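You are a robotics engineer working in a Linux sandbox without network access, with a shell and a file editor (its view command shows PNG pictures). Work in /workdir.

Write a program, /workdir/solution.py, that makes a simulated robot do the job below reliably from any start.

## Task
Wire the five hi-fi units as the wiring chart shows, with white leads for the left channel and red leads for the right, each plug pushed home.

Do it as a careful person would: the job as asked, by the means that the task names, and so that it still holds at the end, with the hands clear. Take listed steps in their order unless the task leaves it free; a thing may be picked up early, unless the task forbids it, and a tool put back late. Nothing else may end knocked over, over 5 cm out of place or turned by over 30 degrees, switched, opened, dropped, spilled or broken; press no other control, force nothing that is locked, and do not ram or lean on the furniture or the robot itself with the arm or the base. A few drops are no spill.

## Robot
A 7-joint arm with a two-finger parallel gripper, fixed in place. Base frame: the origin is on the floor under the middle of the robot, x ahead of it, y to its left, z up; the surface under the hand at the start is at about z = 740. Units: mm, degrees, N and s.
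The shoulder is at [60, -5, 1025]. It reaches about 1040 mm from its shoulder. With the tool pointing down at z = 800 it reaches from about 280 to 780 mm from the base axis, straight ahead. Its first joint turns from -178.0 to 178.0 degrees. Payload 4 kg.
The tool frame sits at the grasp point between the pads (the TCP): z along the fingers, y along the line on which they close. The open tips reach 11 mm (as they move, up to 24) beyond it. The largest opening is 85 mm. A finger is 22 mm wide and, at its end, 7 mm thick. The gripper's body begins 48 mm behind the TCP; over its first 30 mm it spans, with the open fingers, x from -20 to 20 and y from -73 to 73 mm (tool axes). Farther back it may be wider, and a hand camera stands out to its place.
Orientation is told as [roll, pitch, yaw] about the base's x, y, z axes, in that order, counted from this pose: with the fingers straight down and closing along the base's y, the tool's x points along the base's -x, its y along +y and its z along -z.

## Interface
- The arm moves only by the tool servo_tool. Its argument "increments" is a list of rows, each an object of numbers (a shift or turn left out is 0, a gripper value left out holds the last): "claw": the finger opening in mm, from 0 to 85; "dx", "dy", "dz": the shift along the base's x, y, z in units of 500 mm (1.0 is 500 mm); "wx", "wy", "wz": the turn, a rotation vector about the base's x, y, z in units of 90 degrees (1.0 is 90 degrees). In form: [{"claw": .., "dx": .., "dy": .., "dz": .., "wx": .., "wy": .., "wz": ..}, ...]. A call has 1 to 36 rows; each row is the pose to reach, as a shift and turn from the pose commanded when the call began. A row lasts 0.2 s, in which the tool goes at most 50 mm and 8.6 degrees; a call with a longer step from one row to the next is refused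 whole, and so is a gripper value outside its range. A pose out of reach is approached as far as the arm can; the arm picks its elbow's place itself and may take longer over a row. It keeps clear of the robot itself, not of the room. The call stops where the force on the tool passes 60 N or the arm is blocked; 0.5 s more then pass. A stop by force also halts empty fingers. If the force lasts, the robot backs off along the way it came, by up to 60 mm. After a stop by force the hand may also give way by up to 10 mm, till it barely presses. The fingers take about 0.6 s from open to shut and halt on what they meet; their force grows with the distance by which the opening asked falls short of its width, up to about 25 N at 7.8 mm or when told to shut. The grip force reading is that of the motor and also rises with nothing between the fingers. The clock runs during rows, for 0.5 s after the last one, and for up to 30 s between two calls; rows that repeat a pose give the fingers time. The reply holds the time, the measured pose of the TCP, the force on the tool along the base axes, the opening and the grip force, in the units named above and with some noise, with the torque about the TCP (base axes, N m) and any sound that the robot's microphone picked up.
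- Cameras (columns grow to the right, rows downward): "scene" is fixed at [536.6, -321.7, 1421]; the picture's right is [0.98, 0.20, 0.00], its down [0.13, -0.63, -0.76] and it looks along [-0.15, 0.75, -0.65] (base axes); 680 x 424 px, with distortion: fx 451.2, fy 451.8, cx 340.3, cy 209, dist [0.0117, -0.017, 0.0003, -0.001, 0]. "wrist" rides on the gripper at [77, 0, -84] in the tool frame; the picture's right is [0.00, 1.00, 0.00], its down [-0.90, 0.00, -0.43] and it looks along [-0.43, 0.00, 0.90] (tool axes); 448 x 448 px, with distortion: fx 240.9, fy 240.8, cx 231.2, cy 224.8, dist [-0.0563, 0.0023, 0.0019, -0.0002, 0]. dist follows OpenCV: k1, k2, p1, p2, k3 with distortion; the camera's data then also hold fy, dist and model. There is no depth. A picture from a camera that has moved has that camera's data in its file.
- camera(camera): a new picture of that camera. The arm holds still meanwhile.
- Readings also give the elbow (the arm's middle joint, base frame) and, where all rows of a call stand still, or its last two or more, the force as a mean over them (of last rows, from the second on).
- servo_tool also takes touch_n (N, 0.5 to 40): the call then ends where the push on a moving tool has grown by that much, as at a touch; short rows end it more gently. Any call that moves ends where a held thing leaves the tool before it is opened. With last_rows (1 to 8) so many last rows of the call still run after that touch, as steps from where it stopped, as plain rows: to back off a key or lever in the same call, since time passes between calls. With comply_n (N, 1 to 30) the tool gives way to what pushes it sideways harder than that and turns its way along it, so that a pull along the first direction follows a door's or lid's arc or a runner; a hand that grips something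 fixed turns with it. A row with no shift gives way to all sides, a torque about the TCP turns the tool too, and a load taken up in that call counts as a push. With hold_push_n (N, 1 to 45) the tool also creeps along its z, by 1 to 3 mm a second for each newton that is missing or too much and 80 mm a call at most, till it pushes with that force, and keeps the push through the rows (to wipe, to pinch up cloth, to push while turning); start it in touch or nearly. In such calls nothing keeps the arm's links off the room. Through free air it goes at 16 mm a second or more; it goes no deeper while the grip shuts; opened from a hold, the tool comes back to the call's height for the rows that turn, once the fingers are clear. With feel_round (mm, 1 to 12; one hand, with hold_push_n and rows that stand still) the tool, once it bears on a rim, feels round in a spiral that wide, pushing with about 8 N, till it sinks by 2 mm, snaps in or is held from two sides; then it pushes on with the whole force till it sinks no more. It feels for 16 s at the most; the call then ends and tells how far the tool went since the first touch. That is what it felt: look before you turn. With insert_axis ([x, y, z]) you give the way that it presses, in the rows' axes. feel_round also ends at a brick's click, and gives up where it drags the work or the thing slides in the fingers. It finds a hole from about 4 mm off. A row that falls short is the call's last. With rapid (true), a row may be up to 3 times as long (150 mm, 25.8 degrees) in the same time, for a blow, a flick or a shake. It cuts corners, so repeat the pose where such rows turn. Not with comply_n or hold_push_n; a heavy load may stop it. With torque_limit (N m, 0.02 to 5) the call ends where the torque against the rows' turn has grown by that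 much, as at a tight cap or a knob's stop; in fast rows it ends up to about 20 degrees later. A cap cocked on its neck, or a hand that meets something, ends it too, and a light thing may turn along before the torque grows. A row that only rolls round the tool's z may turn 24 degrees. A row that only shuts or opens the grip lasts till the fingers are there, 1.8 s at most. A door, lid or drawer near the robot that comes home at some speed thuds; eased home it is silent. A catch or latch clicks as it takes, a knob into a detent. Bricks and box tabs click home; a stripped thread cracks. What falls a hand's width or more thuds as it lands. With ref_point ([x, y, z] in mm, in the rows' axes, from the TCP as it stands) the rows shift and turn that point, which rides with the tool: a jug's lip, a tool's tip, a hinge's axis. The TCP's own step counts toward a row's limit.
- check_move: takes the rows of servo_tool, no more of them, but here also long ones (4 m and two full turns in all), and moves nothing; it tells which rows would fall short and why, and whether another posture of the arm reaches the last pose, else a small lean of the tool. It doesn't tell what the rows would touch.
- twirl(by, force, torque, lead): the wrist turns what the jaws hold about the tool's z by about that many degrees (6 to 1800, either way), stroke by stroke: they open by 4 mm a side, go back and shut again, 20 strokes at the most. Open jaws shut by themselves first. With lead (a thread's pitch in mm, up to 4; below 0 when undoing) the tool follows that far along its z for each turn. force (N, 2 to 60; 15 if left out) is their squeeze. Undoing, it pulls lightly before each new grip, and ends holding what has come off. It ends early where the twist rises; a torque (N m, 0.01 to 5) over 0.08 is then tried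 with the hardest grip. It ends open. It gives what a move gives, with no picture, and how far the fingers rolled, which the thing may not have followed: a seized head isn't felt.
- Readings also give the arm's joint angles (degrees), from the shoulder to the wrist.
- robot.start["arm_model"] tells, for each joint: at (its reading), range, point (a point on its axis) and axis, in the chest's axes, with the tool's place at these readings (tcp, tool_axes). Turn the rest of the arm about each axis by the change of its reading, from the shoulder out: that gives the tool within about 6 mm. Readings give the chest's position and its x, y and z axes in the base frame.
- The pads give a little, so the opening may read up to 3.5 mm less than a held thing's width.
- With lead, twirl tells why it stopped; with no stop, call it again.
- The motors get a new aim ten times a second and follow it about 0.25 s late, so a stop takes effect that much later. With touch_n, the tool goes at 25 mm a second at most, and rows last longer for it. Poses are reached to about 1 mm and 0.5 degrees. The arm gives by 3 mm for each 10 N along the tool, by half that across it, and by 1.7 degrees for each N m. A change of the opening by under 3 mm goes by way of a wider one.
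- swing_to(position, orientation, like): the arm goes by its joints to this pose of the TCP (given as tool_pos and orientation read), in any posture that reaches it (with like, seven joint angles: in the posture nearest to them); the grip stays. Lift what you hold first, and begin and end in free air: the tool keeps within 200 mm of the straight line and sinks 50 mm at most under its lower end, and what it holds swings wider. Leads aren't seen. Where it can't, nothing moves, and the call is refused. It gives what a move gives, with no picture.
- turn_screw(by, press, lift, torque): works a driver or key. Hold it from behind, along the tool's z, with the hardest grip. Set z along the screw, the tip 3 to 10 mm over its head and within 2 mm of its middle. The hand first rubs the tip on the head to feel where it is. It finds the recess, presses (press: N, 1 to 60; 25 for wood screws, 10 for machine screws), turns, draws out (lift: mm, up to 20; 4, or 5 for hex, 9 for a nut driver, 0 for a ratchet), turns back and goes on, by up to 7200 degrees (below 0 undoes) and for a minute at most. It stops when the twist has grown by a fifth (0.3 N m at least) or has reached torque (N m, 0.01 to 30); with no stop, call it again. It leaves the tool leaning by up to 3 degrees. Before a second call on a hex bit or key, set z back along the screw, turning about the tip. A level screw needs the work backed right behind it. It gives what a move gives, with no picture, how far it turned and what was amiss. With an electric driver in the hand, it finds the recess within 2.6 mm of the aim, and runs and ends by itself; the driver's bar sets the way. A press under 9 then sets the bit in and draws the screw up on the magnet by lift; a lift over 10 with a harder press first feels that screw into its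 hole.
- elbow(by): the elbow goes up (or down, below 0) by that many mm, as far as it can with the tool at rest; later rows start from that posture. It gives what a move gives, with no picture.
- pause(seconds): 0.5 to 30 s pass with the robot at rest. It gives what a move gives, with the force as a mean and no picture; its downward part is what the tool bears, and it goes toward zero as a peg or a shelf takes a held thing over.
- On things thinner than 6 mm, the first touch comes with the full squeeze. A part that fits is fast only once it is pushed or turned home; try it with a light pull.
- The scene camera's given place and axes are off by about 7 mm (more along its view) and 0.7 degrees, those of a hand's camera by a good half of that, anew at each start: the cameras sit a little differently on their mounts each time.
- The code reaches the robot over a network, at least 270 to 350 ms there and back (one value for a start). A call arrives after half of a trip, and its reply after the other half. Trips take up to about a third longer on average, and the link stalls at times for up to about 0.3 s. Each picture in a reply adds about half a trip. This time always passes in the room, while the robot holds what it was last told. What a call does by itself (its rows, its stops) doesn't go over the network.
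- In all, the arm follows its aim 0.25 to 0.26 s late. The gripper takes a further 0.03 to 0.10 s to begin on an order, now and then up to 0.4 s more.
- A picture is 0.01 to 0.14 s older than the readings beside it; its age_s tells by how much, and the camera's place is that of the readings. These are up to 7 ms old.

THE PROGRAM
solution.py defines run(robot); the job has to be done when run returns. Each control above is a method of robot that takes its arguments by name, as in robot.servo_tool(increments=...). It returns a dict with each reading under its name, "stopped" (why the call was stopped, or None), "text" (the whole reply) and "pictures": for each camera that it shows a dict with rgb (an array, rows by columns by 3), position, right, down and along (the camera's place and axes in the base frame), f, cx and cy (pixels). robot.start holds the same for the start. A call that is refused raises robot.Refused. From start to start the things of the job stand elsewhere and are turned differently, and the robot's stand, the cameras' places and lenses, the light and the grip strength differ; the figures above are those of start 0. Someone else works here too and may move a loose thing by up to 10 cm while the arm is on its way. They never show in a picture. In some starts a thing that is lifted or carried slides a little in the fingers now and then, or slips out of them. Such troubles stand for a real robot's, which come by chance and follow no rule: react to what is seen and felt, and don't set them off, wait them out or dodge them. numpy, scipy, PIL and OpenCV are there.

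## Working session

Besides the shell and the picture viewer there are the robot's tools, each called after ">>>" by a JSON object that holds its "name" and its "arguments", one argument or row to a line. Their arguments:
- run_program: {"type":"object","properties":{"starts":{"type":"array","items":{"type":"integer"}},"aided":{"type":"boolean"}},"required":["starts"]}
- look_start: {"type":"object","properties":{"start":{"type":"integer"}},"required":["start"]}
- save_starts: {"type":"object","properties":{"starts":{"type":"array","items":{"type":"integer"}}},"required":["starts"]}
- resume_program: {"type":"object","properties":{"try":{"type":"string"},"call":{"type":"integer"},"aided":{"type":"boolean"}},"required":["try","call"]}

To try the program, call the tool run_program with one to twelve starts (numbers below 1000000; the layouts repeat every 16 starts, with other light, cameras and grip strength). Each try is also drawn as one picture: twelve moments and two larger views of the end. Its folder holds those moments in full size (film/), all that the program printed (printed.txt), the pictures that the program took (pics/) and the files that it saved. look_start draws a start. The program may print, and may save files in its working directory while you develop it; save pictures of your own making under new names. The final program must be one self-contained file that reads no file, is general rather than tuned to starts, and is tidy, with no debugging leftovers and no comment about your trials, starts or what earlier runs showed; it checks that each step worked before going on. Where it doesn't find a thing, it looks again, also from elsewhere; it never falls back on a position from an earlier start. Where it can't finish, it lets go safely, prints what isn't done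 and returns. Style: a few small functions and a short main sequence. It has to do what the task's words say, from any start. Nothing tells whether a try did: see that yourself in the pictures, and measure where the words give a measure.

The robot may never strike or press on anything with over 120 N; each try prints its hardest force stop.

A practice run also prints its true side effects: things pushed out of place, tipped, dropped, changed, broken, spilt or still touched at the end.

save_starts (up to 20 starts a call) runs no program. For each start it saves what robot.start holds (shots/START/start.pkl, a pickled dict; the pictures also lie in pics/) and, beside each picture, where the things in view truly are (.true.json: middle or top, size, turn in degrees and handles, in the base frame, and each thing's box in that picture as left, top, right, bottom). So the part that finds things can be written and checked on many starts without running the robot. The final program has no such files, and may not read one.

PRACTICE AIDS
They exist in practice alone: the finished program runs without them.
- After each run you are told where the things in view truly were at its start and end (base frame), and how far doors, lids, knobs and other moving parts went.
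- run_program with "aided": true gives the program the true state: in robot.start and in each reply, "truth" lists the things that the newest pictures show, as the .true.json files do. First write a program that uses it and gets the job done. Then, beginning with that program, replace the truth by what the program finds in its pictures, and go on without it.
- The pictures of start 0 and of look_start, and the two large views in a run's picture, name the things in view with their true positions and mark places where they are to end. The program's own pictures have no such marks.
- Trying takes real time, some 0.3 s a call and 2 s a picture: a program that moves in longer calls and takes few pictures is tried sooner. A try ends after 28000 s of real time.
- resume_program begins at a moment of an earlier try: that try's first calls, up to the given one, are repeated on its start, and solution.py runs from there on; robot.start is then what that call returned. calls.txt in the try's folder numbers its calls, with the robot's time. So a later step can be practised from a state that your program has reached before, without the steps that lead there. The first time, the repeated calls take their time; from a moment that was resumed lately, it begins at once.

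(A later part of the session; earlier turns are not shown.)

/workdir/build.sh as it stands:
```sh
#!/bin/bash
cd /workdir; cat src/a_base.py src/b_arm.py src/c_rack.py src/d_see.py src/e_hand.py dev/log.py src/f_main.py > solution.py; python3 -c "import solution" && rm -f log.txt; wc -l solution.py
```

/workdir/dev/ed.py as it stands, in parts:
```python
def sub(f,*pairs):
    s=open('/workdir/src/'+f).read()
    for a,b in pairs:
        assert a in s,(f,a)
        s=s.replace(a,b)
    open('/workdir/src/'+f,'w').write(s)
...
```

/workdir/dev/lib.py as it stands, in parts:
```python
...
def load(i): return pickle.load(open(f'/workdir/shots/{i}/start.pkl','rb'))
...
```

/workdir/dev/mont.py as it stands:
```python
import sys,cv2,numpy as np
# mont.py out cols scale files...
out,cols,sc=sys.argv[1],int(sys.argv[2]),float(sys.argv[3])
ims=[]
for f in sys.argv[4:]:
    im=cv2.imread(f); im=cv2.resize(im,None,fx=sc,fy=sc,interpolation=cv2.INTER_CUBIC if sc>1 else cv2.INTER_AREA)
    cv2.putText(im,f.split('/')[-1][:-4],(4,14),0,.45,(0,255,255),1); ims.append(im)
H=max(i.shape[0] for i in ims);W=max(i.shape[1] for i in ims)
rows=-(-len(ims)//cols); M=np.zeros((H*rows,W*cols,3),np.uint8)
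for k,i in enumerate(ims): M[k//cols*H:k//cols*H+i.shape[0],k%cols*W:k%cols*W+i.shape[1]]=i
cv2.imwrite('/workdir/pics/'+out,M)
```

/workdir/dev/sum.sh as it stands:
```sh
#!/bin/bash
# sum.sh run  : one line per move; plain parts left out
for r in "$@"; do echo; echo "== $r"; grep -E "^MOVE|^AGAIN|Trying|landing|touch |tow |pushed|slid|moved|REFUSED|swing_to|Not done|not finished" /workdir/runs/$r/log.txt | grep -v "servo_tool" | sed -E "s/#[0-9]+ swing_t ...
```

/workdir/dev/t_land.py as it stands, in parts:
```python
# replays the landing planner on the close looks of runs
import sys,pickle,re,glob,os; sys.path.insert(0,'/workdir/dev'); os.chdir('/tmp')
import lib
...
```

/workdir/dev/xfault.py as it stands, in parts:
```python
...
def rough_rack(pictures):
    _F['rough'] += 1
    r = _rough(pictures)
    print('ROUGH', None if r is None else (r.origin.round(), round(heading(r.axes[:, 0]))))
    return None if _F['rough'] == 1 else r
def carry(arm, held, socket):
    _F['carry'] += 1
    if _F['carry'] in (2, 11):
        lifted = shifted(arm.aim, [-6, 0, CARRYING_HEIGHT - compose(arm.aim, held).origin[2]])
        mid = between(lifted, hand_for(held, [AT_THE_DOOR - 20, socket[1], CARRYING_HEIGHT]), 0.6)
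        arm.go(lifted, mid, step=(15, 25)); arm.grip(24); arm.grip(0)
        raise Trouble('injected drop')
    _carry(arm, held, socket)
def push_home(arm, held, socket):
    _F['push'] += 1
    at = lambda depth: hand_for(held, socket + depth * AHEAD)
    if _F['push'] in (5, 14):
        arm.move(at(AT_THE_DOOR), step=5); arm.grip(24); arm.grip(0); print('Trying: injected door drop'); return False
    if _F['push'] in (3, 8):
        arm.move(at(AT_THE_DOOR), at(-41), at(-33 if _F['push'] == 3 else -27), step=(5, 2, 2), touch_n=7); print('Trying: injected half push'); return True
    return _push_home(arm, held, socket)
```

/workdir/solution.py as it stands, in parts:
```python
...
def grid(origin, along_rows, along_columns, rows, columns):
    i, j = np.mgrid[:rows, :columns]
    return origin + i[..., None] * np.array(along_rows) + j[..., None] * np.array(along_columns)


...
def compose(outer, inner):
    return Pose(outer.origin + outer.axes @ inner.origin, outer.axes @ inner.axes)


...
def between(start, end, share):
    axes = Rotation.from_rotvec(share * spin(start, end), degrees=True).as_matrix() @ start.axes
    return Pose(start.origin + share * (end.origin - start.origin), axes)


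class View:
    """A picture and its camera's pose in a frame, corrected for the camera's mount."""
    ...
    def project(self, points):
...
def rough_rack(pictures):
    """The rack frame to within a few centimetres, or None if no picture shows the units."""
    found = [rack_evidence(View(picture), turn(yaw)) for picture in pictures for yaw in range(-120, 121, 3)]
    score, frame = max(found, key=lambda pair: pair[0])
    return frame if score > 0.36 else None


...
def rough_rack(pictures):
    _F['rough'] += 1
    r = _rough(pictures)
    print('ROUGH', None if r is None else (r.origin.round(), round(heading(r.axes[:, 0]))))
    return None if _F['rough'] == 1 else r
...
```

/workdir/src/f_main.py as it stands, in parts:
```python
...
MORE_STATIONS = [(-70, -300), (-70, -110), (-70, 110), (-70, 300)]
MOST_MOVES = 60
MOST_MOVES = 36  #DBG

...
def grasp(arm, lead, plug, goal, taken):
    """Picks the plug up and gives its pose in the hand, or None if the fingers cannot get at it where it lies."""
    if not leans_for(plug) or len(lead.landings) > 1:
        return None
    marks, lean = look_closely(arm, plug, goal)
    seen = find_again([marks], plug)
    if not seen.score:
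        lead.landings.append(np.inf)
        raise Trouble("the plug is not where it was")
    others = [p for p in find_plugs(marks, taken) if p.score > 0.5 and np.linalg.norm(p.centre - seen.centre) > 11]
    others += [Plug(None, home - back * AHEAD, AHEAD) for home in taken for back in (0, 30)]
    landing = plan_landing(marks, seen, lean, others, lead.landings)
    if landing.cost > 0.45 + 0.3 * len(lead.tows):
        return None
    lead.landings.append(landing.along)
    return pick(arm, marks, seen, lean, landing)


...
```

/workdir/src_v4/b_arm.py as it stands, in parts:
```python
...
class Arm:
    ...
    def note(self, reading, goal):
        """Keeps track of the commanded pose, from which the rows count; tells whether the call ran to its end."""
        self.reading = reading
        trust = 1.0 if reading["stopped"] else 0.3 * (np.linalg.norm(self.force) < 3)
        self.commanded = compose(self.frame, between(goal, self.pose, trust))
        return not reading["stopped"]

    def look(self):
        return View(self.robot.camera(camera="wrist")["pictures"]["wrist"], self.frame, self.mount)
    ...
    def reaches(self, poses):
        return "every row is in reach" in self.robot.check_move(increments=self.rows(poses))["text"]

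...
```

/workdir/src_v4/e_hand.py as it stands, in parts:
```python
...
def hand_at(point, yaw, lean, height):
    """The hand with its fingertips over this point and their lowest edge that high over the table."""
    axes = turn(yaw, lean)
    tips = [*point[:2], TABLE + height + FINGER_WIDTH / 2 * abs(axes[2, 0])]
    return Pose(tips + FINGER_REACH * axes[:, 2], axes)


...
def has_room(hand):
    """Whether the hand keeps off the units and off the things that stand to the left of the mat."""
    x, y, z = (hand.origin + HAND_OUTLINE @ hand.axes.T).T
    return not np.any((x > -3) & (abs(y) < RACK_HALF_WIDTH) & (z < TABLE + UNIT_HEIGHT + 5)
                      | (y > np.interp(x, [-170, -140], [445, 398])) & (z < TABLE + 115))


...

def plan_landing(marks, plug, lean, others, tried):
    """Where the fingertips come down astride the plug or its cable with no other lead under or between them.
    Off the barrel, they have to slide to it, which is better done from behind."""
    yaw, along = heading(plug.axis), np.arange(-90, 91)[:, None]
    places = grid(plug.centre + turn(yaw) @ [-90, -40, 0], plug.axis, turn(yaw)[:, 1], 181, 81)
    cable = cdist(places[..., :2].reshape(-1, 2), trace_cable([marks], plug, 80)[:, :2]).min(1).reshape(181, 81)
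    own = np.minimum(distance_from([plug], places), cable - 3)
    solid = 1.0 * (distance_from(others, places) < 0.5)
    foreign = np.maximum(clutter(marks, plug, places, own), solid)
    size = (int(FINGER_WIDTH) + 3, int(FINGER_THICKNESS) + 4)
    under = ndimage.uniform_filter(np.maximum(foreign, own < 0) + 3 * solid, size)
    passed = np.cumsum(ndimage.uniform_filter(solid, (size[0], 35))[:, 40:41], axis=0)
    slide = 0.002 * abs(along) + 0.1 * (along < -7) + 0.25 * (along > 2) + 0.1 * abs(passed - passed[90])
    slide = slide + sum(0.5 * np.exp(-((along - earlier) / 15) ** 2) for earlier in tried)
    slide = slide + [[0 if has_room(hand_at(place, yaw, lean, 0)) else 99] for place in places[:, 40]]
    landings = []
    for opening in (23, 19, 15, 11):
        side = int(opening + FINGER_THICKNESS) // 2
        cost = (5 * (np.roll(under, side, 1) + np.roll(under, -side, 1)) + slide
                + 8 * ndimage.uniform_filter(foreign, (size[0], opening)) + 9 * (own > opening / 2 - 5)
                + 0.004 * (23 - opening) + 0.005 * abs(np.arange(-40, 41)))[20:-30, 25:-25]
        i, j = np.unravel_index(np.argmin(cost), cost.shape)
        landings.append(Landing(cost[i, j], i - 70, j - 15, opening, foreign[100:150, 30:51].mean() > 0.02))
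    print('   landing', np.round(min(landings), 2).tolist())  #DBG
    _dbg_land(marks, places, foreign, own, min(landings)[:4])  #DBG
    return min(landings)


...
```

```bash
cd /workdir && for r in 020_start7 020_start13 020_start15; do echo == $r; grep -m1 -B12 -A16 "^AGAIN" runs/$r/log.txt | grep -v "pic$" | sed -E 's/q \[[^]]*\]//' | cut -c1-210; done; awk '/^MOVE 25 /,/^xxx/' runs/020_start13/log.txt | grep -v "pic$" | sed -E 's/q \[[^]]*\]//' | cut -c1-210 | sed -n 8,22p
```

```text
== 020_start7
   slid [-0.5  0.   0.4] [37, 30, 29]
  #162 servo_tool t=297 [507.2, -33.2, 793.0] [-0.2, -9.8, -0.1] F [-2.0, -1.8, -1.1] gap 13.8  
Trying: injected half push
  #163 servo_tool t=300 [493.5, -32.8, 865.7] [-0.3, -9.8, -0.2] F [0.3, 0.3, 0.5] gap 23.6  
  #165 servo_tool t=302 [390.6, 39.3, 939.5] [0.0, -0.3, -0.1] F [0.0, -0.7, 0.7] gap 85.2  
  #168 servo_tool t=305 [389.6, -201.8, 937.2] [0.1, 0.1, 0.0] F [-0.3, -0.4, 0.4] gap 85.2  
  #171 servo_tool t=308 [389.6, -442.0, 938.2] [0.1, 0.2, 0.1] F [0.2, -0.2, 1.1] gap 85.2  
   seats [-17.5, -16.5, -33.5]
   moved red [-131.   23.] [-122.   23.] -48 0.86
AGAIN ('streamer', 'OUT', 'red')
  #174 servo_tool t=313 [486.7, -33.4, 872.8] [-0.1, -10.0, 0.0] F [0.3, 0.9, 0.0] gap 25.0  
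  #175 servo_tool t=318 [503.6, -32.6, 794.5] [0.2, -10.0, 0.0] F [1.1, 0.5, -0.2] gap 25.0  
  #176 servo_tool t=319 [503.6, -33.1, 794.9] [0.1, -10.0, -0.1] F [0.08, -1.15, 0.17] gap 14.1  
   slid [-2.8 -0.5 -0.4] [35, 29, 32]
  #178 servo_tool t=323 [503.3, -33.2, 794.7] [0.0, -10.3, 0.0] F [3.2, 0.2, 0.0] gap 14.1  stopped in row 14: the force on the tool changed by as much as was asked; the commanded pose now lies on the row's lin
  #179 servo_tool t=326 [508.0, -33.5, 794.2] [-0.1, -9.7, 0.1] F [-1.6, -0.5, 2.7] gap 14.1  stopped in row 9: the force on the tool changed by as much as was asked; the commanded pose now lies on the row's li
   pushed [-31.2   0.1   0.3] False
   slid [-0.2 -0.1  0.8] [42, 31, 36]
  #181 servo_tool t=329 [487.2, -34.0, 793.8] [0.1, -10.4, 0.1] F [0.3, -1.0, -0.5] gap 14.1  
  #182 servo_tool t=330 [487.4, -33.8, 793.9] [0.1, -10.4, 0.1] F [0.07, 0.12, -0.09] gap 23.7  
  #183 servo_tool t=332 [487.4, -33.8, 793.9] [0.1, -10.4, 0.1] F [0.19, -0.07, -0.02] gap 0.0  
Trying: injected door drop
Trying again: the fingers do not hold the right thing.
  #184 servo_tool t=333 [487.4, -33.8, 793.9] [0.1, -10.4, 0.1] F [-0.08, 0.05, 0.09] gap 26.1  
== 020_start13
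   slid [ 1.  -0.1  0. ] [45, 32, 27]
  #153 servo_tool t=288 [554.4, 66.7, 792.9] [0.3, -9.7, -0.1] F [-3.6, 1.6, -2.7] gap 14.0  
Trying: injected half push
  #154 servo_tool t=291 [544.0, 66.6, 864.7] [0.2, -10.1, -0.1] F [0.0, 0.0, -0.1] gap 24.2  
  #156 servo_tool t=293 [440.6, 140.3, 939.1] [-0.2, -0.3, -0.1] F [-0.4, -0.8, -0.3] gap 85.5  
  #159 servo_tool t=296 [441.5, -98.9, 939.6] [0.4, -0.1, 0.0] F [0.0, -1.1, 0.1] gap 85.5  
  #162 servo_tool t=299 [440.2, -337.9, 936.9] [0.3, -0.1, -0.1] F [-0.4, 0.4, -0.4] gap 85.5  
   seats [-17.5, -17.0, -35.5]
AGAIN ('streamer', 'OUT', 'red')
  #165 servo_tool t=306 [538.7, 64.2, 874.5] [0.0, -9.9, 0.0] F [-0.3, 0.7, 1.2] gap 24.1  
  #166 servo_tool t=310 [549.3, 67.1, 794.9] [0.0, -9.9, 0.0] F [0.1, 0.5, 0.5] gap 24.1  
  #167 servo_tool t=313 [549.3, 66.8, 795.1] [0.0, -9.9, 0.0] F [0.06, -0.11, 0.16] gap 14.0  
   slid [ 0.2 -0.1 -0.8] [38, 25, 32]
  #169 servo_tool t=317 [547.9, 67.0, 794.3] [0.2, -10.6, -0.2] F [2.5, -1.5, 0.7] gap 14.0  stopped in row 14: the force on the tool changed by as much as was asked; the commanded pose now lies on the row's li
  #170 servo_tool t=320 [553.6, 66.8, 794.6] [-0.2, -10.3, 0.2] F [-0.3, -0.8, 0.8] gap 14.0  stopped in row 10: the force on the tool changed by as much as was asked; the commanded pose now lies on the row's l
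   pushed [-32.6   0.3   0.6] False
   slid [ 0.2 -0.1  0. ] [33, 24, 29]
  #172 servo_tool t=322 [533.0, 67.5, 794.0] [0.0, -11.1, 0.0] F [-0.1, -0.2, 1.0] gap 14.0  
  #173 servo_tool t=324 [533.2, 67.4, 793.9] [0.1, -11.1, 0.0] F [0.13, -0.23, -0.07] gap 24.5  
  #174 servo_tool t=325 [533.2, 67.4, 793.9] [0.1, -11.1, 0.0] F [0.02, 0.1, 0.12] gap 0.1  
Trying: injected door drop
Trying again: the fingers do not hold the right thing.
  #175 servo_tool t=327 [533.2, 67.4, 793.9] [0.1, -11.1, 0.0] F [0.06, 0.28, -0.2] gap 26.1  
== 020_start15
   slid [ 1.  -0.1  0. ] [63, 47, 53]
  #197 servo_tool t=388 [500.4, 17.1, 793.1] [-0.1, -9.6, 0.0] F [-5.5, -0.7, 0.0] gap 14.2  
Trying: injected half push
  #198 servo_tool t=391 [490.8, 16.1, 866.2] [-0.2, -10.2, 0.1] F [0.7, 0.4, 0.0] gap 23.5  
  #200 servo_tool t=393 [391.7, 91.2, 939.7] [-0.1, 0.2, 0.0] F [-0.5, -0.3, -0.1] gap 85.3  
  #203 servo_tool t=397 [388.9, -150.0, 937.5] [-0.2, 0.1, 0.0] F [0.3, 0.5, -0.7] gap 85.3  
  #206 servo_tool t=400 [392.0, -389.9, 937.4] [0.1, 0.1, 0.0] F [0.7, 0.7, -0.3] gap 85.3  
   seats [-16.0, -17.0, -37.0]
AGAIN ('streamer', 'OUT', 'red')
  #209 servo_tool t=407 [483.8, 15.8, 870.6] [-0.2, -10.2, -0.1] F [-0.2, -0.4, 0.1] gap 24.2  
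  #210 servo_tool t=411 [498.9, 16.5, 795.5] [-0.2, -10.2, -0.1] F [0.8, 0.3, -1.3] gap 24.2  
  #211 servo_tool t=413 [499.1, 16.3, 795.5] [0.1, -10.1, -0.3] F [0.09, -0.3, 0.55] gap 14.2  
   slid [-3.2 -0.4 -1.5] [44, 39, 49]
  #213 servo_tool t=418 [497.8, 16.5, 793.9] [-0.2, -11.0, 0.0] F [1.9, -1.5, -0.1] gap 14.2  stopped in row 13: the force on the tool changed by as much as was asked; the commanded pose now lies on the row's l
   pushed [-41.   -0.2   0.4] False
   slid [-4.8  5.  -3.4] [45, 34, 42]
  #215 servo_tool t=426 [344.7, 18.2, 783.8] [0.1, -10.6, 0.4] F [0.0, -0.8, 0.2] gap 14.2  
  #216 servo_tool t=427 [343.1, 17.2, 778.6] [0.2, -10.4, 0.4] F [0.7, -0.2, 0.6] gap 14.2  stopped in row 3: the force on the tool changed by as much as was asked; the commanded pose now lies on the row's line
Trying again: the plug sits badly in the fingers.
  #217 servo_tool t=429 [343.8, 17.8, 778.8] [0.1, -10.4, 0.4] F [-0.22, -0.51, 0.41] gap 26.3  
  #218 servo_tool t=434 [344.5, 16.8, 870.0] [0.0, -10.5, 0.4] F [0.6, 0.2, -0.2] gap 26.3  
  #220 servo_tool t=436 [390.7, 92.1, 938.4] [-0.1, -0.1, -0.2] F [0.8, 0.4, -0.4] gap 85.0  
  #636 servo_tool t=1226 [518.8, -359.0, 819.7] [0.1, -10.1, 0.0] F [0.0, 0.8, 1.0] gap 14.1  
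   slid [3.2 0.2 1.1] [69, 58, 9]
  #638 servo_tool t=1231 [557.9, -357.9, 793.5] [0.2, -8.7, 0.4] F [-3.7, 0.7, 0.8] gap 14.1  
  #639 servo_tool t=1234 [566.7, -358.0, 793.1] [0.2, -8.6, 0.2] F [5.6, -2.8, -3.3] gap 14.1  stopped in row 9: the force on the tool changed by as much as was asked; the commanded pose now lies on the row's l
   pushed [-22.    0.3  -0.9] False
   slid [-0.8  0.   0.4] [88, 74, 21]
  #641 servo_tool t=1238 [554.4, -358.1, 792.7] [0.1, -8.2, 0.1] F [-3.9, -0.6, -2.0] gap 14.1  
  #642 servo_tool t=1242 [572.8, -357.8, 792.7] [0.0, -8.1, 0.0] F [-2.8, -0.6, -1.1] gap 14.1  heard: snap | stopped in row 15: the force on the tool changed by as much as was asked; the commanded pose now lie
   pushed [-16.9   0.4  -1.3] True
  #643 servo_tool t=1245 [562.2, -359.1, 865.6] [-0.2, -8.9, 0.0] F [-0.4, 0.1, -0.8] gap 24.3  
  #645 servo_tool t=1247 [442.1, -338.3, 939.5] [0.1, -0.3, 0.1] F [0.0, -0.4, -0.1] gap 84.8  
  #648 servo_tool t=1250 [439.6, -97.5, 942.6] [-0.1, -0.3, 0.1] F [0.1, 0.4, 0.0] gap 84.8  
  #651 servo_tool t=1253 [442.5, 143.6, 942.7] [0.0, -0.2, 0.1] F [0.1, -0.1, 0.7] gap 84.8  
  #654 servo_tool t=1256 [520.8, 201.5, 940.3] [0.2, -0.2, 0.1] F [0.1, 0.0, 0.5] gap 84.8  
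  #657 servo_tool t=1259 [520.5, 10.4, 939.3] [0.4, -0.3, 0.1] F [0.6, -0.8, -0.3] gap 84.8  
```

```bash
cd /workdir && cat > /tmp/e2.py <<'EOF'
import sys; sys.path.insert(0,'/workdir/dev')
from ed import *
sub('b_arm.py',('''        self.reading = reading
        trust = 1.0 if reading["stopped"] else 0.3 * (np.linalg.norm(self.force) < 3)
        self.commanded = compose(self.frame, between(goal, self.pose, trust))
        return not reading["stopped"]
''','''        self.reading = reading
        arrived = not reading["stopped"] and "out of reach" not in reading["text"]
        trust = 0.3 * (np.linalg.norm(self.force) < 3) if arrived else 1.0
        self.commanded = compose(self.frame, between(goal, self.pose, trust))
        return arrived
'''))
sub('e_hand.py',('''def plan_landing(marks, plug, lean, others, tried):
    """Where the fingertips come down astride the plug or its cable with no other lead under or between them.
    Off the barrel, they have to slide to it, which is better done from behind."""
''','''def plan_landing(arm, marks, plug, lean, others, tried):
    """Where the fingertips come down astride the plug or its cable with no other lead under or between them.
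    Off the barrel, they have to slide to it, which is better done from behind and not from far."""
'''),
('''    slide = slide + [[0 if has_room(hand_at(place, yaw, lean, 0)) else 99] for place in places[:, 40]]
''','''    slide = slide + [[0 if has_room(hand_at(place, yaw, lean, 0)) else 99] for place in places[:, 40]]
    rear = next((u for u in (-34, -20) if arm.reaches([hand_at(places[90 + u - 6, 40], yaw, lean, 20)])), -7)
    slide = slide + 99 * (along < rear)
'''))
sub('f_main.py',('plan_landing(marks, seen','plan_landing(arm, marks, seen'),('MOST_MOVES = 60\nMOST_MOVES = 36  #DBG','MOST_MOVES = 80\nMOST_MOVES = 50  #DBG'))
EOF
python3 /tmp/e2.py && ./build.sh && sed -i "s/return None if _F\['rough'\] == 1 else r/return r/; s/in (2, 11)/in (3, 6, 12, 17)/; s/in (5, 14)/in (8, 13)/; s/in (3, 8):/in (1, 10):/; s/== 3 else -27/== 1 else -27/" dev/xfault.py && cat dev/xfault.py >> solution.py && python3 -c "import solution" && rm -f log.txt
```

```text
1071 solution.py
```

>>> {"name": "run_program", "arguments": {
  "starts": [15,7,4,11]
}}

```text
start 15: the program ran to its end; ended at 1667 s after 911 calls; force stops 0; side effects: none; picture: runs/021_start15/film.png
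truly, at the start (base frame, mm): white jack lead middle [275.0, -5.0, 743.0]; white jack plug middle [403.0, -6.0, 747.0], turned 87.0 degrees; white jack plug middle [389.0, -41.0, 747.0], turned 81.0 degrees; red jack lead middle [337.0, -94.0, 743.0]; red jack plug middle [460.0, -91.0, 747.0], turned 84.0 degrees; red jack plug middle [457.0, -132.0, 747.0], turned 79.0 degrees; white jack lead middle [375.0, 120.0, 743.0]; white jack plug middle [494.0, 158.0, 747.0], turned 98.0 degrees; white jack plug middle [499.0, 118.0, 747.0], turned 98.0 degrees; red jack lead middle [383.0, 28.0, 743.0]; red jack plug middle [504.0, 39.0, 747.0], turned 91.0 degrees; red jack plug middle [505.0, -1.0, 747.0], turned 91.0 degrees; white jack lead middle [330.0, -205.0, 743.0]; white jack plug middle [451.0, -174.0, 747.0], turned 95.0 degrees; white jack plug middle [454.0, -214.0, 747.0], turned 95.0 degrees; red jack lead middle [337.0, -283.0, 743.0]
truly, at the end (base frame, mm): white jack lead middle [415.0, -1.0, 757.0]; white jack plug middle [535.0, -45.0, 774.0], turned 90.0 degrees; red jack lead middle [415.0, -27.0, 757.0]; red jack plug middle [535.0, -75.0, 774.0], turned 90.0 degrees; white jack lead middle [433.0, 16.0, 763.0]; white jack plug middle [535.0, -105.0, 774.0], turned 90.0 degrees; red jack lead middle [432.0, -9.0, 764.0]; red jack plug middle [535.0, -134.0, 774.0], turned 89.0 degrees; white jack lead middle [423.0, -256.0, 758.0]; white jack plug middle [535.0, -165.0, 774.0], turned 90.0 degrees; white jack plug middle [535.0, -348.0, 774.0], turned 89.0 degrees; red jack lead middle [422.0, -285.0, 759.0]; red jack plug middle [535.0, -195.0, 774.0], turned 90.0 degrees; red jack plug middle [535.0, -378.0, 774.0], turned 90.0 degrees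; white jack lead middle [419.0, -334.0, 758.0]; white jack plug middle [535.0, -256.0, 774.0], turned 90.0 degrees
6 trouble: injected drop
11 trouble: injected drop
13 trouble: the fingers do not hold the right thing
19 trouble: injected drop
20 trouble: the fingers do not hold the right thing
26 trouble: injected drop
left [] moves 34

start 7: the program ran to its end; ended at 1899 s after 1061 calls; force stops 0; side effects: none; picture: runs/021_start7/film.png
truly, at the start (base frame, mm): white jack lead middle [309.0, -76.0, 743.0]; white jack plug middle [433.0, -64.0, 747.0], turned 87.0 degrees; white jack plug middle [430.0, -104.0, 747.0], turned 87.0 degrees; red jack lead middle [303.0, -144.0, 743.0]; red jack plug middle [427.0, -140.0, 747.0], turned 83.0 degrees; red jack plug middle [422.0, -180.0, 747.0], turned 83.0 degrees; white jack lead middle [347.0, 135.0, 743.0]; white jack plug middle [469.0, 110.0, 747.0], turned 69.0 degrees; white jack plug middle [455.0, 72.0, 747.0], turned 69.0 degrees; red jack lead middle [353.0, -3.0, 743.0]; red jack plug middle [474.0, 25.0, 747.0], turned 94.0 degrees; red jack plug middle [477.0, -15.0, 747.0], turned 94.0 degrees; white jack lead middle [345.0, -254.0, 743.0]; white jack plug middle [466.0, -222.0, 747.0], turned 95.0 degrees; white jack plug middle [470.0, -262.0, 747.0], turned 95.0 degrees; red jack lead middle [361.0, -330.0, 743.0]
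truly, at the end (base frame, mm): white jack lead middle [415.0, -49.0, 756.0]; white jack plug middle [535.0, -3.0, 774.0], turned 90.0 degrees; white jack plug middle [535.0, -95.0, 774.0], turned 90.0 degrees; red jack lead middle [415.0, -77.0, 756.0]; red jack plug middle [535.0, -33.0, 774.0], turned 90.0 degrees; red jack plug middle [535.0, -125.0, 774.0], turned 90.0 degrees; white jack lead middle [433.0, -29.0, 763.0]; white jack plug middle [535.0, 88.0, 774.0], turned 90.0 degrees; white jack plug middle [535.0, -154.0, 774.0], turned 89.0 degrees; red jack lead middle [433.0, -59.0, 762.0]; red jack plug middle [535.0, 58.0, 774.0], turned 90.0 degrees; red jack plug middle [535.0, -185.0, 774.0], turned 90.0 degrees; white jack lead middle [423.0, -306.0, 757.0]; white jack plug middle [535.0, -215.0, 774.0], turned 91.0 degrees; white jack plug middle [535.0, -398.0, 774.0], turned 89.0 degrees; red jack lead middle [422.0, -334.0, 761.0]
4 trouble: injected drop
10 trouble: injected drop
11 trouble: the fingers do not hold the right thing
13 trouble: the plug sits badly in the fingers
15 trouble: the fingers came down on something
20 trouble: the fingers came down on something
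21 trouble: injected drop
23 trouble: the fingers do not hold the right thing
24 trouble: the plug did not go in
30 trouble: injected drop
left [] moves 40

start 4: the program ran to its end; ended at 1489 s after 826 calls; force stops 0; side effects: none; picture: runs/021_start4/film.png
truly, at the start (base frame, mm): white jack lead middle [281.0, 297.0, 743.0]; white jack plug middle [347.0, 403.0, 747.0], turned 139.0 degrees; white jack plug middle [377.0, 377.0, 747.0], turned 139.0 degrees; red jack lead middle [367.0, 271.0, 743.0]; red jack plug middle [436.0, 374.0, 747.0], turned 137.0 degrees; red jack plug middle [466.0, 346.0, 747.0], turned 137.0 degrees; white jack lead middle [96.0, 425.0, 743.0]; white jack plug middle [208.0, 478.0, 747.0], turned 106.0 degrees; white jack plug middle [219.0, 439.0, 747.0], turned 106.0 degrees; red jack lead middle [233.0, 413.0, 743.0]; red jack plug middle [293.0, 524.0, 747.0], turned 133.0 degrees; red jack plug middle [321.0, 495.0, 747.0], turned 133.0 degrees; white jack lead middle [402.0, 205.0, 743.0]; white jack plug middle [475.0, 306.0, 747.0], turned 135.0 degrees; white jack plug middle [503.0, 277.0, 747.0], turned 135.0 degrees; red jack lead middle [473.0, 195.0, 743.0]
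truly, at the end (base frame, mm): white jack lead middle [331.0, 398.0, 758.0]; white jack plug middle [380.0, 517.0, 774.0], turned 135.0 degrees; white jack plug middle [445.0, 452.0, 774.0], turned 135.0 degrees; red jack lead middle [348.0, 380.0, 758.0]; red jack plug middle [402.0, 496.0, 774.0], turned 135.0 degrees; red jack plug middle [467.0, 431.0, 774.0], turned 135.0 degrees; white jack lead middle [330.0, 423.0, 764.0]; white jack plug middle [316.0, 582.0, 774.0], turned 135.0 degrees; white jack plug middle [488.0, 410.0, 774.0], turned 135.0 degrees; red jack lead middle [358.0, 403.0, 761.0]; red jack plug middle [337.0, 560.0, 774.0], turned 136.0 degrees; red jack plug middle [509.0, 389.0, 774.0], turned 134.0 degrees; white jack lead middle [515.0, 223.0, 760.0]; white jack plug middle [530.0, 368.0, 774.0], turned 135.0 degrees; white jack plug middle [660.0, 238.0, 774.0], turned 135.0 degrees; red jack lead middle [537.0, 202.0, 757.0]
5 trouble: the fingers do not hold the right thing
6 trouble: the lead is caught
8 trouble: injected drop
11 trouble: injected drop
14 trouble: the fingers do not hold the right thing
21 trouble: injected drop
23 trouble: the fingers do not hold the right thing
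26 trouble: injected drop
left [] moves 32

start 11: the program ran to its end; ended at 1491 s after 825 calls; force stops 0; side effects: none; picture: runs/021_start11/film.png
truly, at the start (base frame, mm): white jack lead middle [267.0, 361.0, 744.0]; white jack plug middle [344.0, 458.0, 747.0], turned 137.0 degrees; white jack plug middle [368.0, 431.0, 747.0], turned 133.0 degrees; red jack lead middle [365.0, 346.0, 743.0]; red jack plug middle [441.0, 445.0, 747.0], turned 133.0 degrees; red jack plug middle [468.0, 415.0, 747.0], turned 133.0 degrees; white jack lead middle [121.0, 542.0, 743.0]; white jack plug middle [220.0, 618.0, 747.0], turned 118.0 degrees; white jack plug middle [239.0, 582.0, 747.0], turned 118.0 degrees; red jack lead middle [249.0, 409.0, 744.0]; red jack plug middle [285.0, 527.0, 747.0], turned 153.0 degrees; red jack plug middle [322.0, 510.0, 747.0], turned 152.0 degrees; white jack lead middle [408.0, 257.0, 743.0]; white jack plug middle [469.0, 365.0, 747.0], turned 141.0 degrees; white jack plug middle [500.0, 340.0, 747.0], turned 141.0 degrees; red jack lead middle [463.0, 230.0, 743.0]
truly, at the end (base frame, mm): white jack lead middle [327.0, 472.0, 757.0]; white jack plug middle [381.0, 588.0, 774.0], turned 135.0 degrees; white jack plug middle [445.0, 523.0, 774.0], turned 135.0 degrees; red jack lead middle [350.0, 469.0, 770.0]; red jack plug middle [402.0, 567.0, 774.0], turned 135.0 degrees; red jack plug middle [466.0, 502.0, 774.0], turned 135.0 degrees; white jack lead middle [335.0, 494.0, 781.0]; white jack plug middle [316.0, 653.0, 774.0], turned 135.0 degrees; white jack plug middle [488.0, 481.0, 774.0], turned 135.0 degrees; red jack lead middle [347.0, 477.0, 763.0]; red jack plug middle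 [337.0, 631.0, 774.0], turned 135.0 degrees; red jack plug middle [509.0, 460.0, 774.0], turned 134.0 degrees; white jack lead middle [514.0, 296.0, 760.0]; white jack plug middle [530.0, 438.0, 774.0], turned 134.0 degrees; white jack plug middle [659.0, 309.0, 774.0], turned 134.0 degrees; red jack lead middle [534.0, 274.0, 767.0]
4 trouble: injected drop
8 trouble: injected drop
9 trouble: the fingers do not hold the right thing
14 trouble: the fingers do not hold the right thing
16 trouble: injected drop
23 trouble: injected drop
left [] moves 30
```

```bash
cd /workdir && dev/sum.sh 021_start7 021_start4 | cut -c1-330; python3 dev/mont.py fin021.png 2 1.25 runs/021_start15/s34.jpg runs/021_start7/s40.jpg runs/021_start4/s32.jpg runs/021_start11/s30.jpg
```

```text
== 021_start7
 SWING 
 0 r [-76 185] 0 0.78 PARK > r [-240 185] [-230 182] -40 0.91 > r [-78 225] [-158 235] -27 0.91 
 1 w [-119 137] -6 0.88 198 Trying: injected half push > w [-122 99] [-111 91] -27 0.84 > r [-230 182] [-217 182] -52 0.91 AGAIN slid [0.2 -0.1 0] OK > r [-217 182] [-201 188] -48 0.92 
 3 w [-107 84] -36 0.82 106 landing [0.14, -16, 0, 23, 0] OK 
 4 r [-125 58] -7 0.84 168 Trying again: injected drop > r [-110 168] [-92 120] -9 0.86 
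 5 r [-92 120] -9 0.86 168 landing [1.71, -19, -2, 23, 1] tow 0.11 [-154 129 743] -8 [-295 129 747] 
 6 r [-95 121] -11 0.8 168 landing [1.23, -1, -2, 23, 1] tow 0.29 [-220 147 743] -14 [-295 141 747] > r [-128 26] [-177 59] -22 0.88 > r [-95 121] [-167 139] 5 0.91 
 7 r [-167 139] 5 0.91 168 landing [0.35, 31, 4, 23, 0] OK > r [-177 59] [-166 49] -61 0.9 
 8 r [-166 49] -61 0.9 76 OK 
 9 r [-159 236] -30 0.91 PARK > r [-240 250] [-218 243] -39 0.92 
 10 w [-96 279] -19 0.88 46 Trying again: injected drop > w [-82 317] [-75 308] 29 0.92 > w [-110 46] [-76 141] -21 0.88 > r [-218 243] [-213 235] -34 0.63 
 11 w [-76 141] -21 0.88 46 landing [0.36, 30, 6, 23, 0] slid [3.5 -0.2 -1.5] pushed [-39.9 -0.3 0.5] False slid [-5.8 2.9 -5.6] pushed [-45.7 0.7 -1.1] False Trying: injected door drop Trying again: the fingers do not hold the right thing > w [-75 308] [-79 282] 54 0.95 > w [-110 46] [-51 45] -21 0.89 > r [-213 235] [-194 194] 
 12 w [-51 45] -21 0.89 46 tow 0.02 [-91 60 743] -22 [-283 71 747] > w [-79 282] [-118 249] 24 0.96 > w [-51 45] [-253 43] -59 0.97 > r [-194 194] [-201 201] -36 0.71 
 13 w [-253 43] -59 0.97 46 slid [0 0.2 9.8] Trying again: the plug sits badly in the fingers > w [-110 46] [-218 49] -49 0.98 
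 14 w [-218 49] -49 0.98 46 landing [0.22, -20, 0, 23, 0] slid [-0.2 8.8 23.2] pushed [-33.6 -1.8 3.4] False slid [-2.2 0.1 1.1] Trying: injected half push > w [-123 247] [-128 256] 27 0.95 > w [-110 46] [-50 53] -15 0.85 
 15 w [-50 53] -15 0.85 46 landing [0.33, 17, -3, 23, 0] touch 21.4 Trying again: the fingers came down on something 
 16 w [-50 53] -15 0.88 46 landing [0.47, -34, -7, 23, 0] tow 0.67 [-217 94 743] -7 [-295 90 747] > w [-129 256] [-175 232] 39 0.98 > w [-50 53] [-126 76] 1 0.89 
 17 w [-126 76] 1 0.89 46 landing [0.21, -34, -6, 23, 1] OK > w [-175 232] [-197 250] 55 0.97 
 18 w [-197 250] 55 0.97 289 slid [1.8 0.1 -3] pushed [-14.2 -0.1 -1.8] True 
 19 r [-196 194] -39 0.74 259 landing [0.76, 51, -7, 23, 1] tow 0.11 [-234 223 743] -40 [-278 254 747] > r [-196 194] [-209 218] -31 0.93 
 20 r [-209 218] -31 0.93 259 touch 7.0 Trying again: the fingers came down on something 
 21 r [-210 218] -33 0.91 259 landing [0.17, -31, 0, 23, 0] Trying again: injected drop > r [-110 259] [-132 262] -18 0.91 
 22 r [-132 262] -18 0.91 259 tow 0.14 [-177 279 743] -36 [-288 276 747] > r [-132 262] [-206 239] -30 0.94 
 23 r [-206 239] -30 0.94 259 Trying: injected door drop Trying again: the fingers do not hold the right thing > r [-204 188] [-192 196] -94 0.97 > r [-110 259] [-60 238] -54 0.84 
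 24 r [-60 238] -54 0.84 259 landing [0.35, -17, 0, 23, 1] slid [18 1.5 0] pushed [-19.5 -0.7 -0.3] False slid [6.2 0 25.1] pushed [-9.7 -0.3 -0.6] False slid [-1 -0.4 -4.1] pushed [-11.7 -0.2 -0.4] False slid [-0.8 0 -6.8] pushed [-13.4 0.2 -0.2] False slid [3.8 0.1 21] pushed [-6.6 -0.5 -0.8] False pushed [-6.3 -1.5 -0.2] Fals
 25 r [-69 -148] 0 0.87 PARK > r [-240 -150] [-231 -159] -20 0.92 > r [-69 -107] [-175 -110] -15 0.93 
 26 r [-175 -110] -15 0.93 PARK 
 27 r [-177 -255] 13 0.89 PARK > r [-165 -294] [-181 -297] 18 0.91 
 28 w [-78 -179] -3 0.83 -106 OK 
 29 w [-74 -216] -32 0.87 -257 OK 
 30 w [-82 -63] 6 0.86 -197 Trying again: injected drop > w [-110 -197] [-77 -140] -7 0.89 
 31 w [-77 -140] -7 0.89 -197 landing [0.32, 31, 0, 23, 0] slid [2 0.1 0] pushed [-40.4 -0.6 1.4] False slid [-5.5 2.8 -6.4] OK > w [-86 -22] [-83 -30] 43 0.87 > r [-238 -102] [-230 -117] -12 0.91 
 32 w [-83 -30] 43 0.87 -14 OK 
 33 r [-181 -297] 18 0.9 -287 OK > r [-236 -257] [-204 -211] 64 0.88 
 34 r [-204 -211] 64 0.88 -136 slid [4.2 0 0] OK 
 35 r [-230 -116] -11 0.89 -44 OK > r [-232 -156] [-218 -143] -90 0.86 
 36 r [-218 -143] -90 0.86 -227 OK 
 37 r [-189 277] 5 0.86 259 tow 0.07 [-231 278 743] -21 [-283 272 747] > r [-189 277] [-198 251] -19 0.89 
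 38 r [-198 251] -19 0.89 259 OK 
 39 r [-194 194] -81 0.92 16 OK 
== 021_start4
 SWING 
 0 r [-77 224] -5 0.79 PARK > r [-240 230] [-163 174] -27 0.9 > r [-75 264] [-83 259] -6 0.78 
 1 r [-163 174] -27 0.9 PARK 
 2 w [-122 138] 3 0.92 197 Trying: injected half push > w [-119 98] [-103 87] -24 0.86 > r [-234 181] [-204 160] -44 0.88 AGAIN slid [-0.8 -0.1 0] pushed [-19.7 1 0.8] True > w [-103 87] [-94 80] -27 0.97 > r [-204 160] [-189 160] -39 0.87 
 4 w [-94 80] -27 0.97 105 OK 
 5 r [-187 155] -32 0.76 PARK landing [0.16, -29, 0, 23, 1] Trying again: the fingers do not hold the right thing > r [-187 155] [-164 140] -38 0.92 
 6 r [-164 140] -38 0.92 PARK landing [0.24, -7, 3, 23, 1] Trying again: the lead is caught > r [-164 140] [-181 155] -33 0.84 
 7 r [-181 155] -33 0.84 PARK tow 0.09 [-217 178 743] -30 [-281 179 747] > r [-181 155] [-239 143] -54 0.89 
 8 r [-81 56] 6 0.8 167 Trying again: injected drop > r [-110 167] [-69 132] 9 0.94 
 9 r [-69 132] 9 0.94 167 landing [0.32, 31, 0, 23, 0] slid [-1.2 -0.4 -3.8] pushed [-14.3 0.5 -1.9] True 
 10 r [-76 22] -37 0.79 75 OK 
 11 r [-83 259] -3 0.82 258 Trying again: injected drop > w [-185 265] [-181 274] -27 0.96 > r [-110 258] [-70 249] -18 0.89 
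 12 r [-70 249] -18 0.89 258 landing [0.17, -31, 0, 23, 0] OK > w [-166 297] [-166 297] -27 0.53 
 13 r [-231 139] -82 0.86 15 OK 
 14 w [-166 297] -27 0.95 288 landing [0.34, -28, 3, 23, 0] Trying: injected door drop Trying again: the fingers do not hold the right thing > w [-176 279] [-117 214] -34 0.92 > w [-110 288] [-51 289] -16 0.97 
 15 w [-117 214] -34 0.92 45 OK > w [-51 289] [-75 264] 42 0.9 
 16 w [-75 264] 42 0.9 288 landing [0.27, -21, 2, 23, 0] Trying: injected half push AGAIN slid [-0.5 -0.1 0] OK 
 18 w [-58 -180] -6 0.88 PARK > w [-240 -175] [-229 -146] 39 0.86 > w [-65 -218] [-119 -205] 15 0.93 
 19 w [-101 -60] 0 0.91 PARK > w [-100 -20] [-166 -13] -22 0.95 
 20 w [-119 -205] 15 0.93 PARK > w [-240 -215] [-222 -212] 29 0.91 > r [-120 -307] [-142 -305] -4 0.87 > r [-118 -274] [-142 -269] -9 0.87 
 21 r [-55 -99] -12 0.83 -45 Trying again: injected drop > r [-110 -45] [-54 -74] 1 0.85 
 22 r [-54 -74] 1 0.85 -45 landing [0.17, -31, 0, 23, 0] OK > r [-63 -137] [-51 -142] -12 0.82 
 23 r [-51 -142] -12 0.82 -228 Trying: injected door drop Trying again: the fingers do not hold the right thing > r [-110 -228] [-55 -217] -44 0.9 
 24 r [-55 -217] -44 0.9 -228 landing [0.17, -31, 0, 23, 0] OK 
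 25 r [-143 -269] -6 0.87 -136 OK > w [-223 -211] [-203 -200] 15 0.91 > r [-142 -304] [-120 -316] -46 0.83 
 26 r [-120 -316] -46 0.83 -288 Trying again: injected drop > w [-203 -200] [-185 -201] 18 0.88 > r [-110 -288] [-84 -306] -38 0.88 
 27 r [-84 -306] -38 0.88 -288 landing [0.17, -31, 0, 23, 0] OK > w [-185 -201] [-163 -226] 21 0.94 
 28 w [-163 -226] 21 0.94 -258 landing [0.27, 12, 0, 23, 0] slid [-2.2 -0.1 0.8] OK > w [-235 -144] [-224 -140] 88 0.86 
 29 w [-224 -140] 88 0.86 -106 OK 
 30 w [-172 -10] -28 0.94 -15 OK > w [-244 -55] [-232 -96] -99 0.88 
 31 w [-232 -96] -99 0.88 -198 OK 
```

View /workdir/pics/fin021.png

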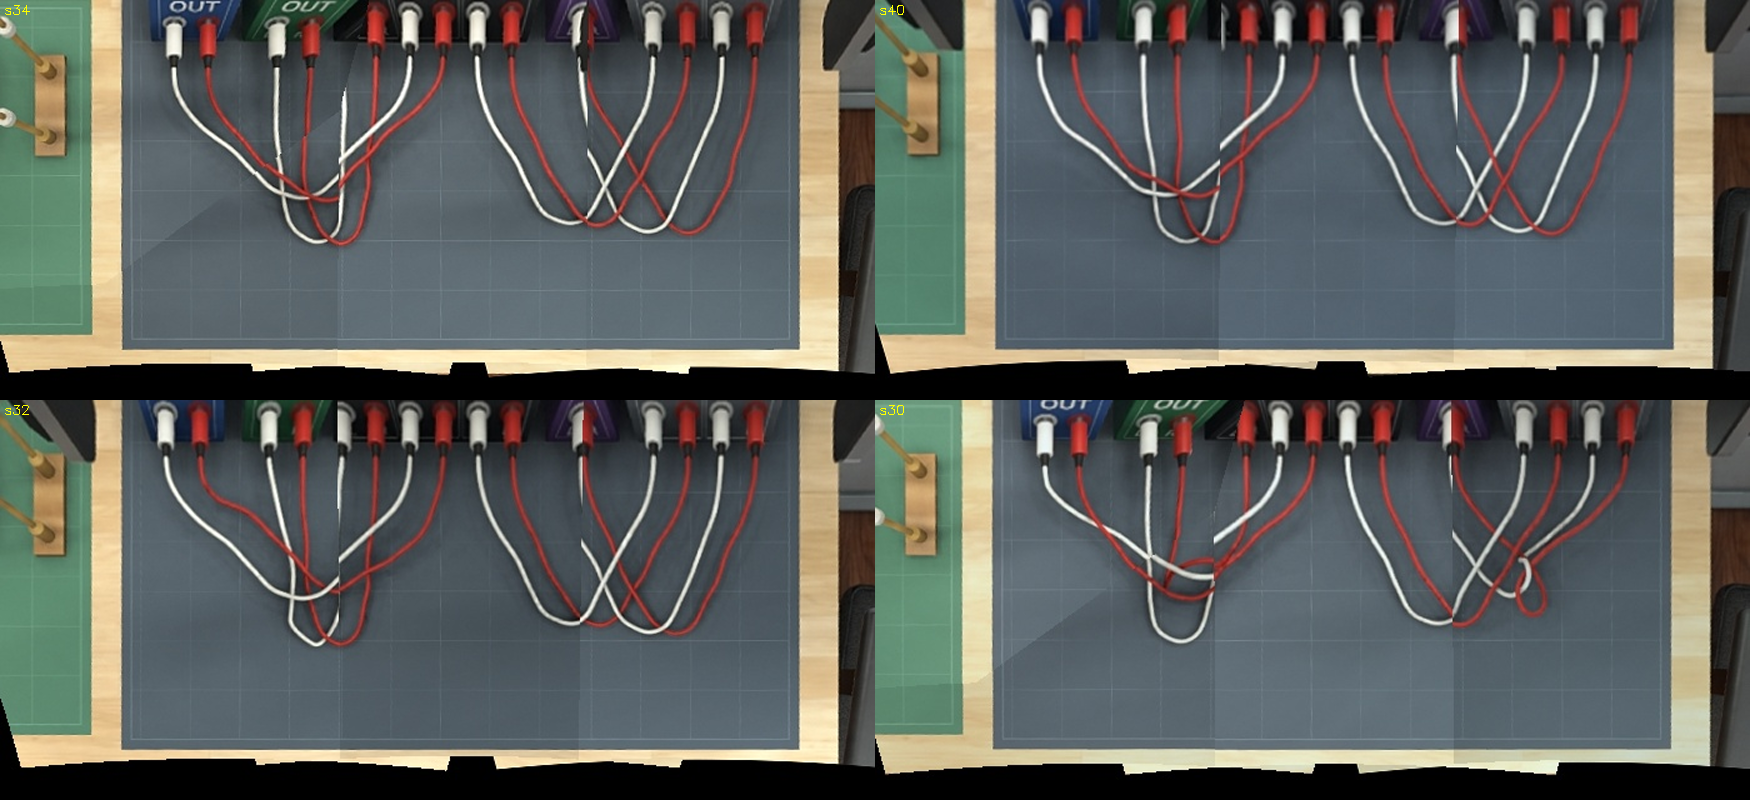

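```bash
cd /workdir && ./build.sh && cat > /tmp/ch.py <<'EOF'
import sys,pickle,cv2,numpy as np
sys.path.insert(0,'/workdir')
import solution as S
ims=[]
for s in range(16):
    st=pickle.load(open(f'/workdir/shots/{s}/start.pkl','rb'))
    fr=S.rough_rack(st['pictures'].values())
    v=S.View(st['pictures']['scene'],fr)
    G=S.grid([290,290,1040.],[-0.75,0,-1.0],[0,-1.35,0],300,430)
    im=cv2.remap(v.picture['rgb'],v.project(G).astype(np.float32),None,cv2.INTER_CUBIC).copy()
    cv2.putText(im,str(s),(4,14),0,.5,(255,255,0),1); ims.append(im)
M=np.vstack([np.hstack(ims[i:i+4]) for i in range(0,16,4)])
cv2.imwrite('/workdir/pics/charts.png',M[:,:,::-1])
EOF
python3 /tmp/ch.py; rm -f log.txt
```

```text
1071 solution.py
```

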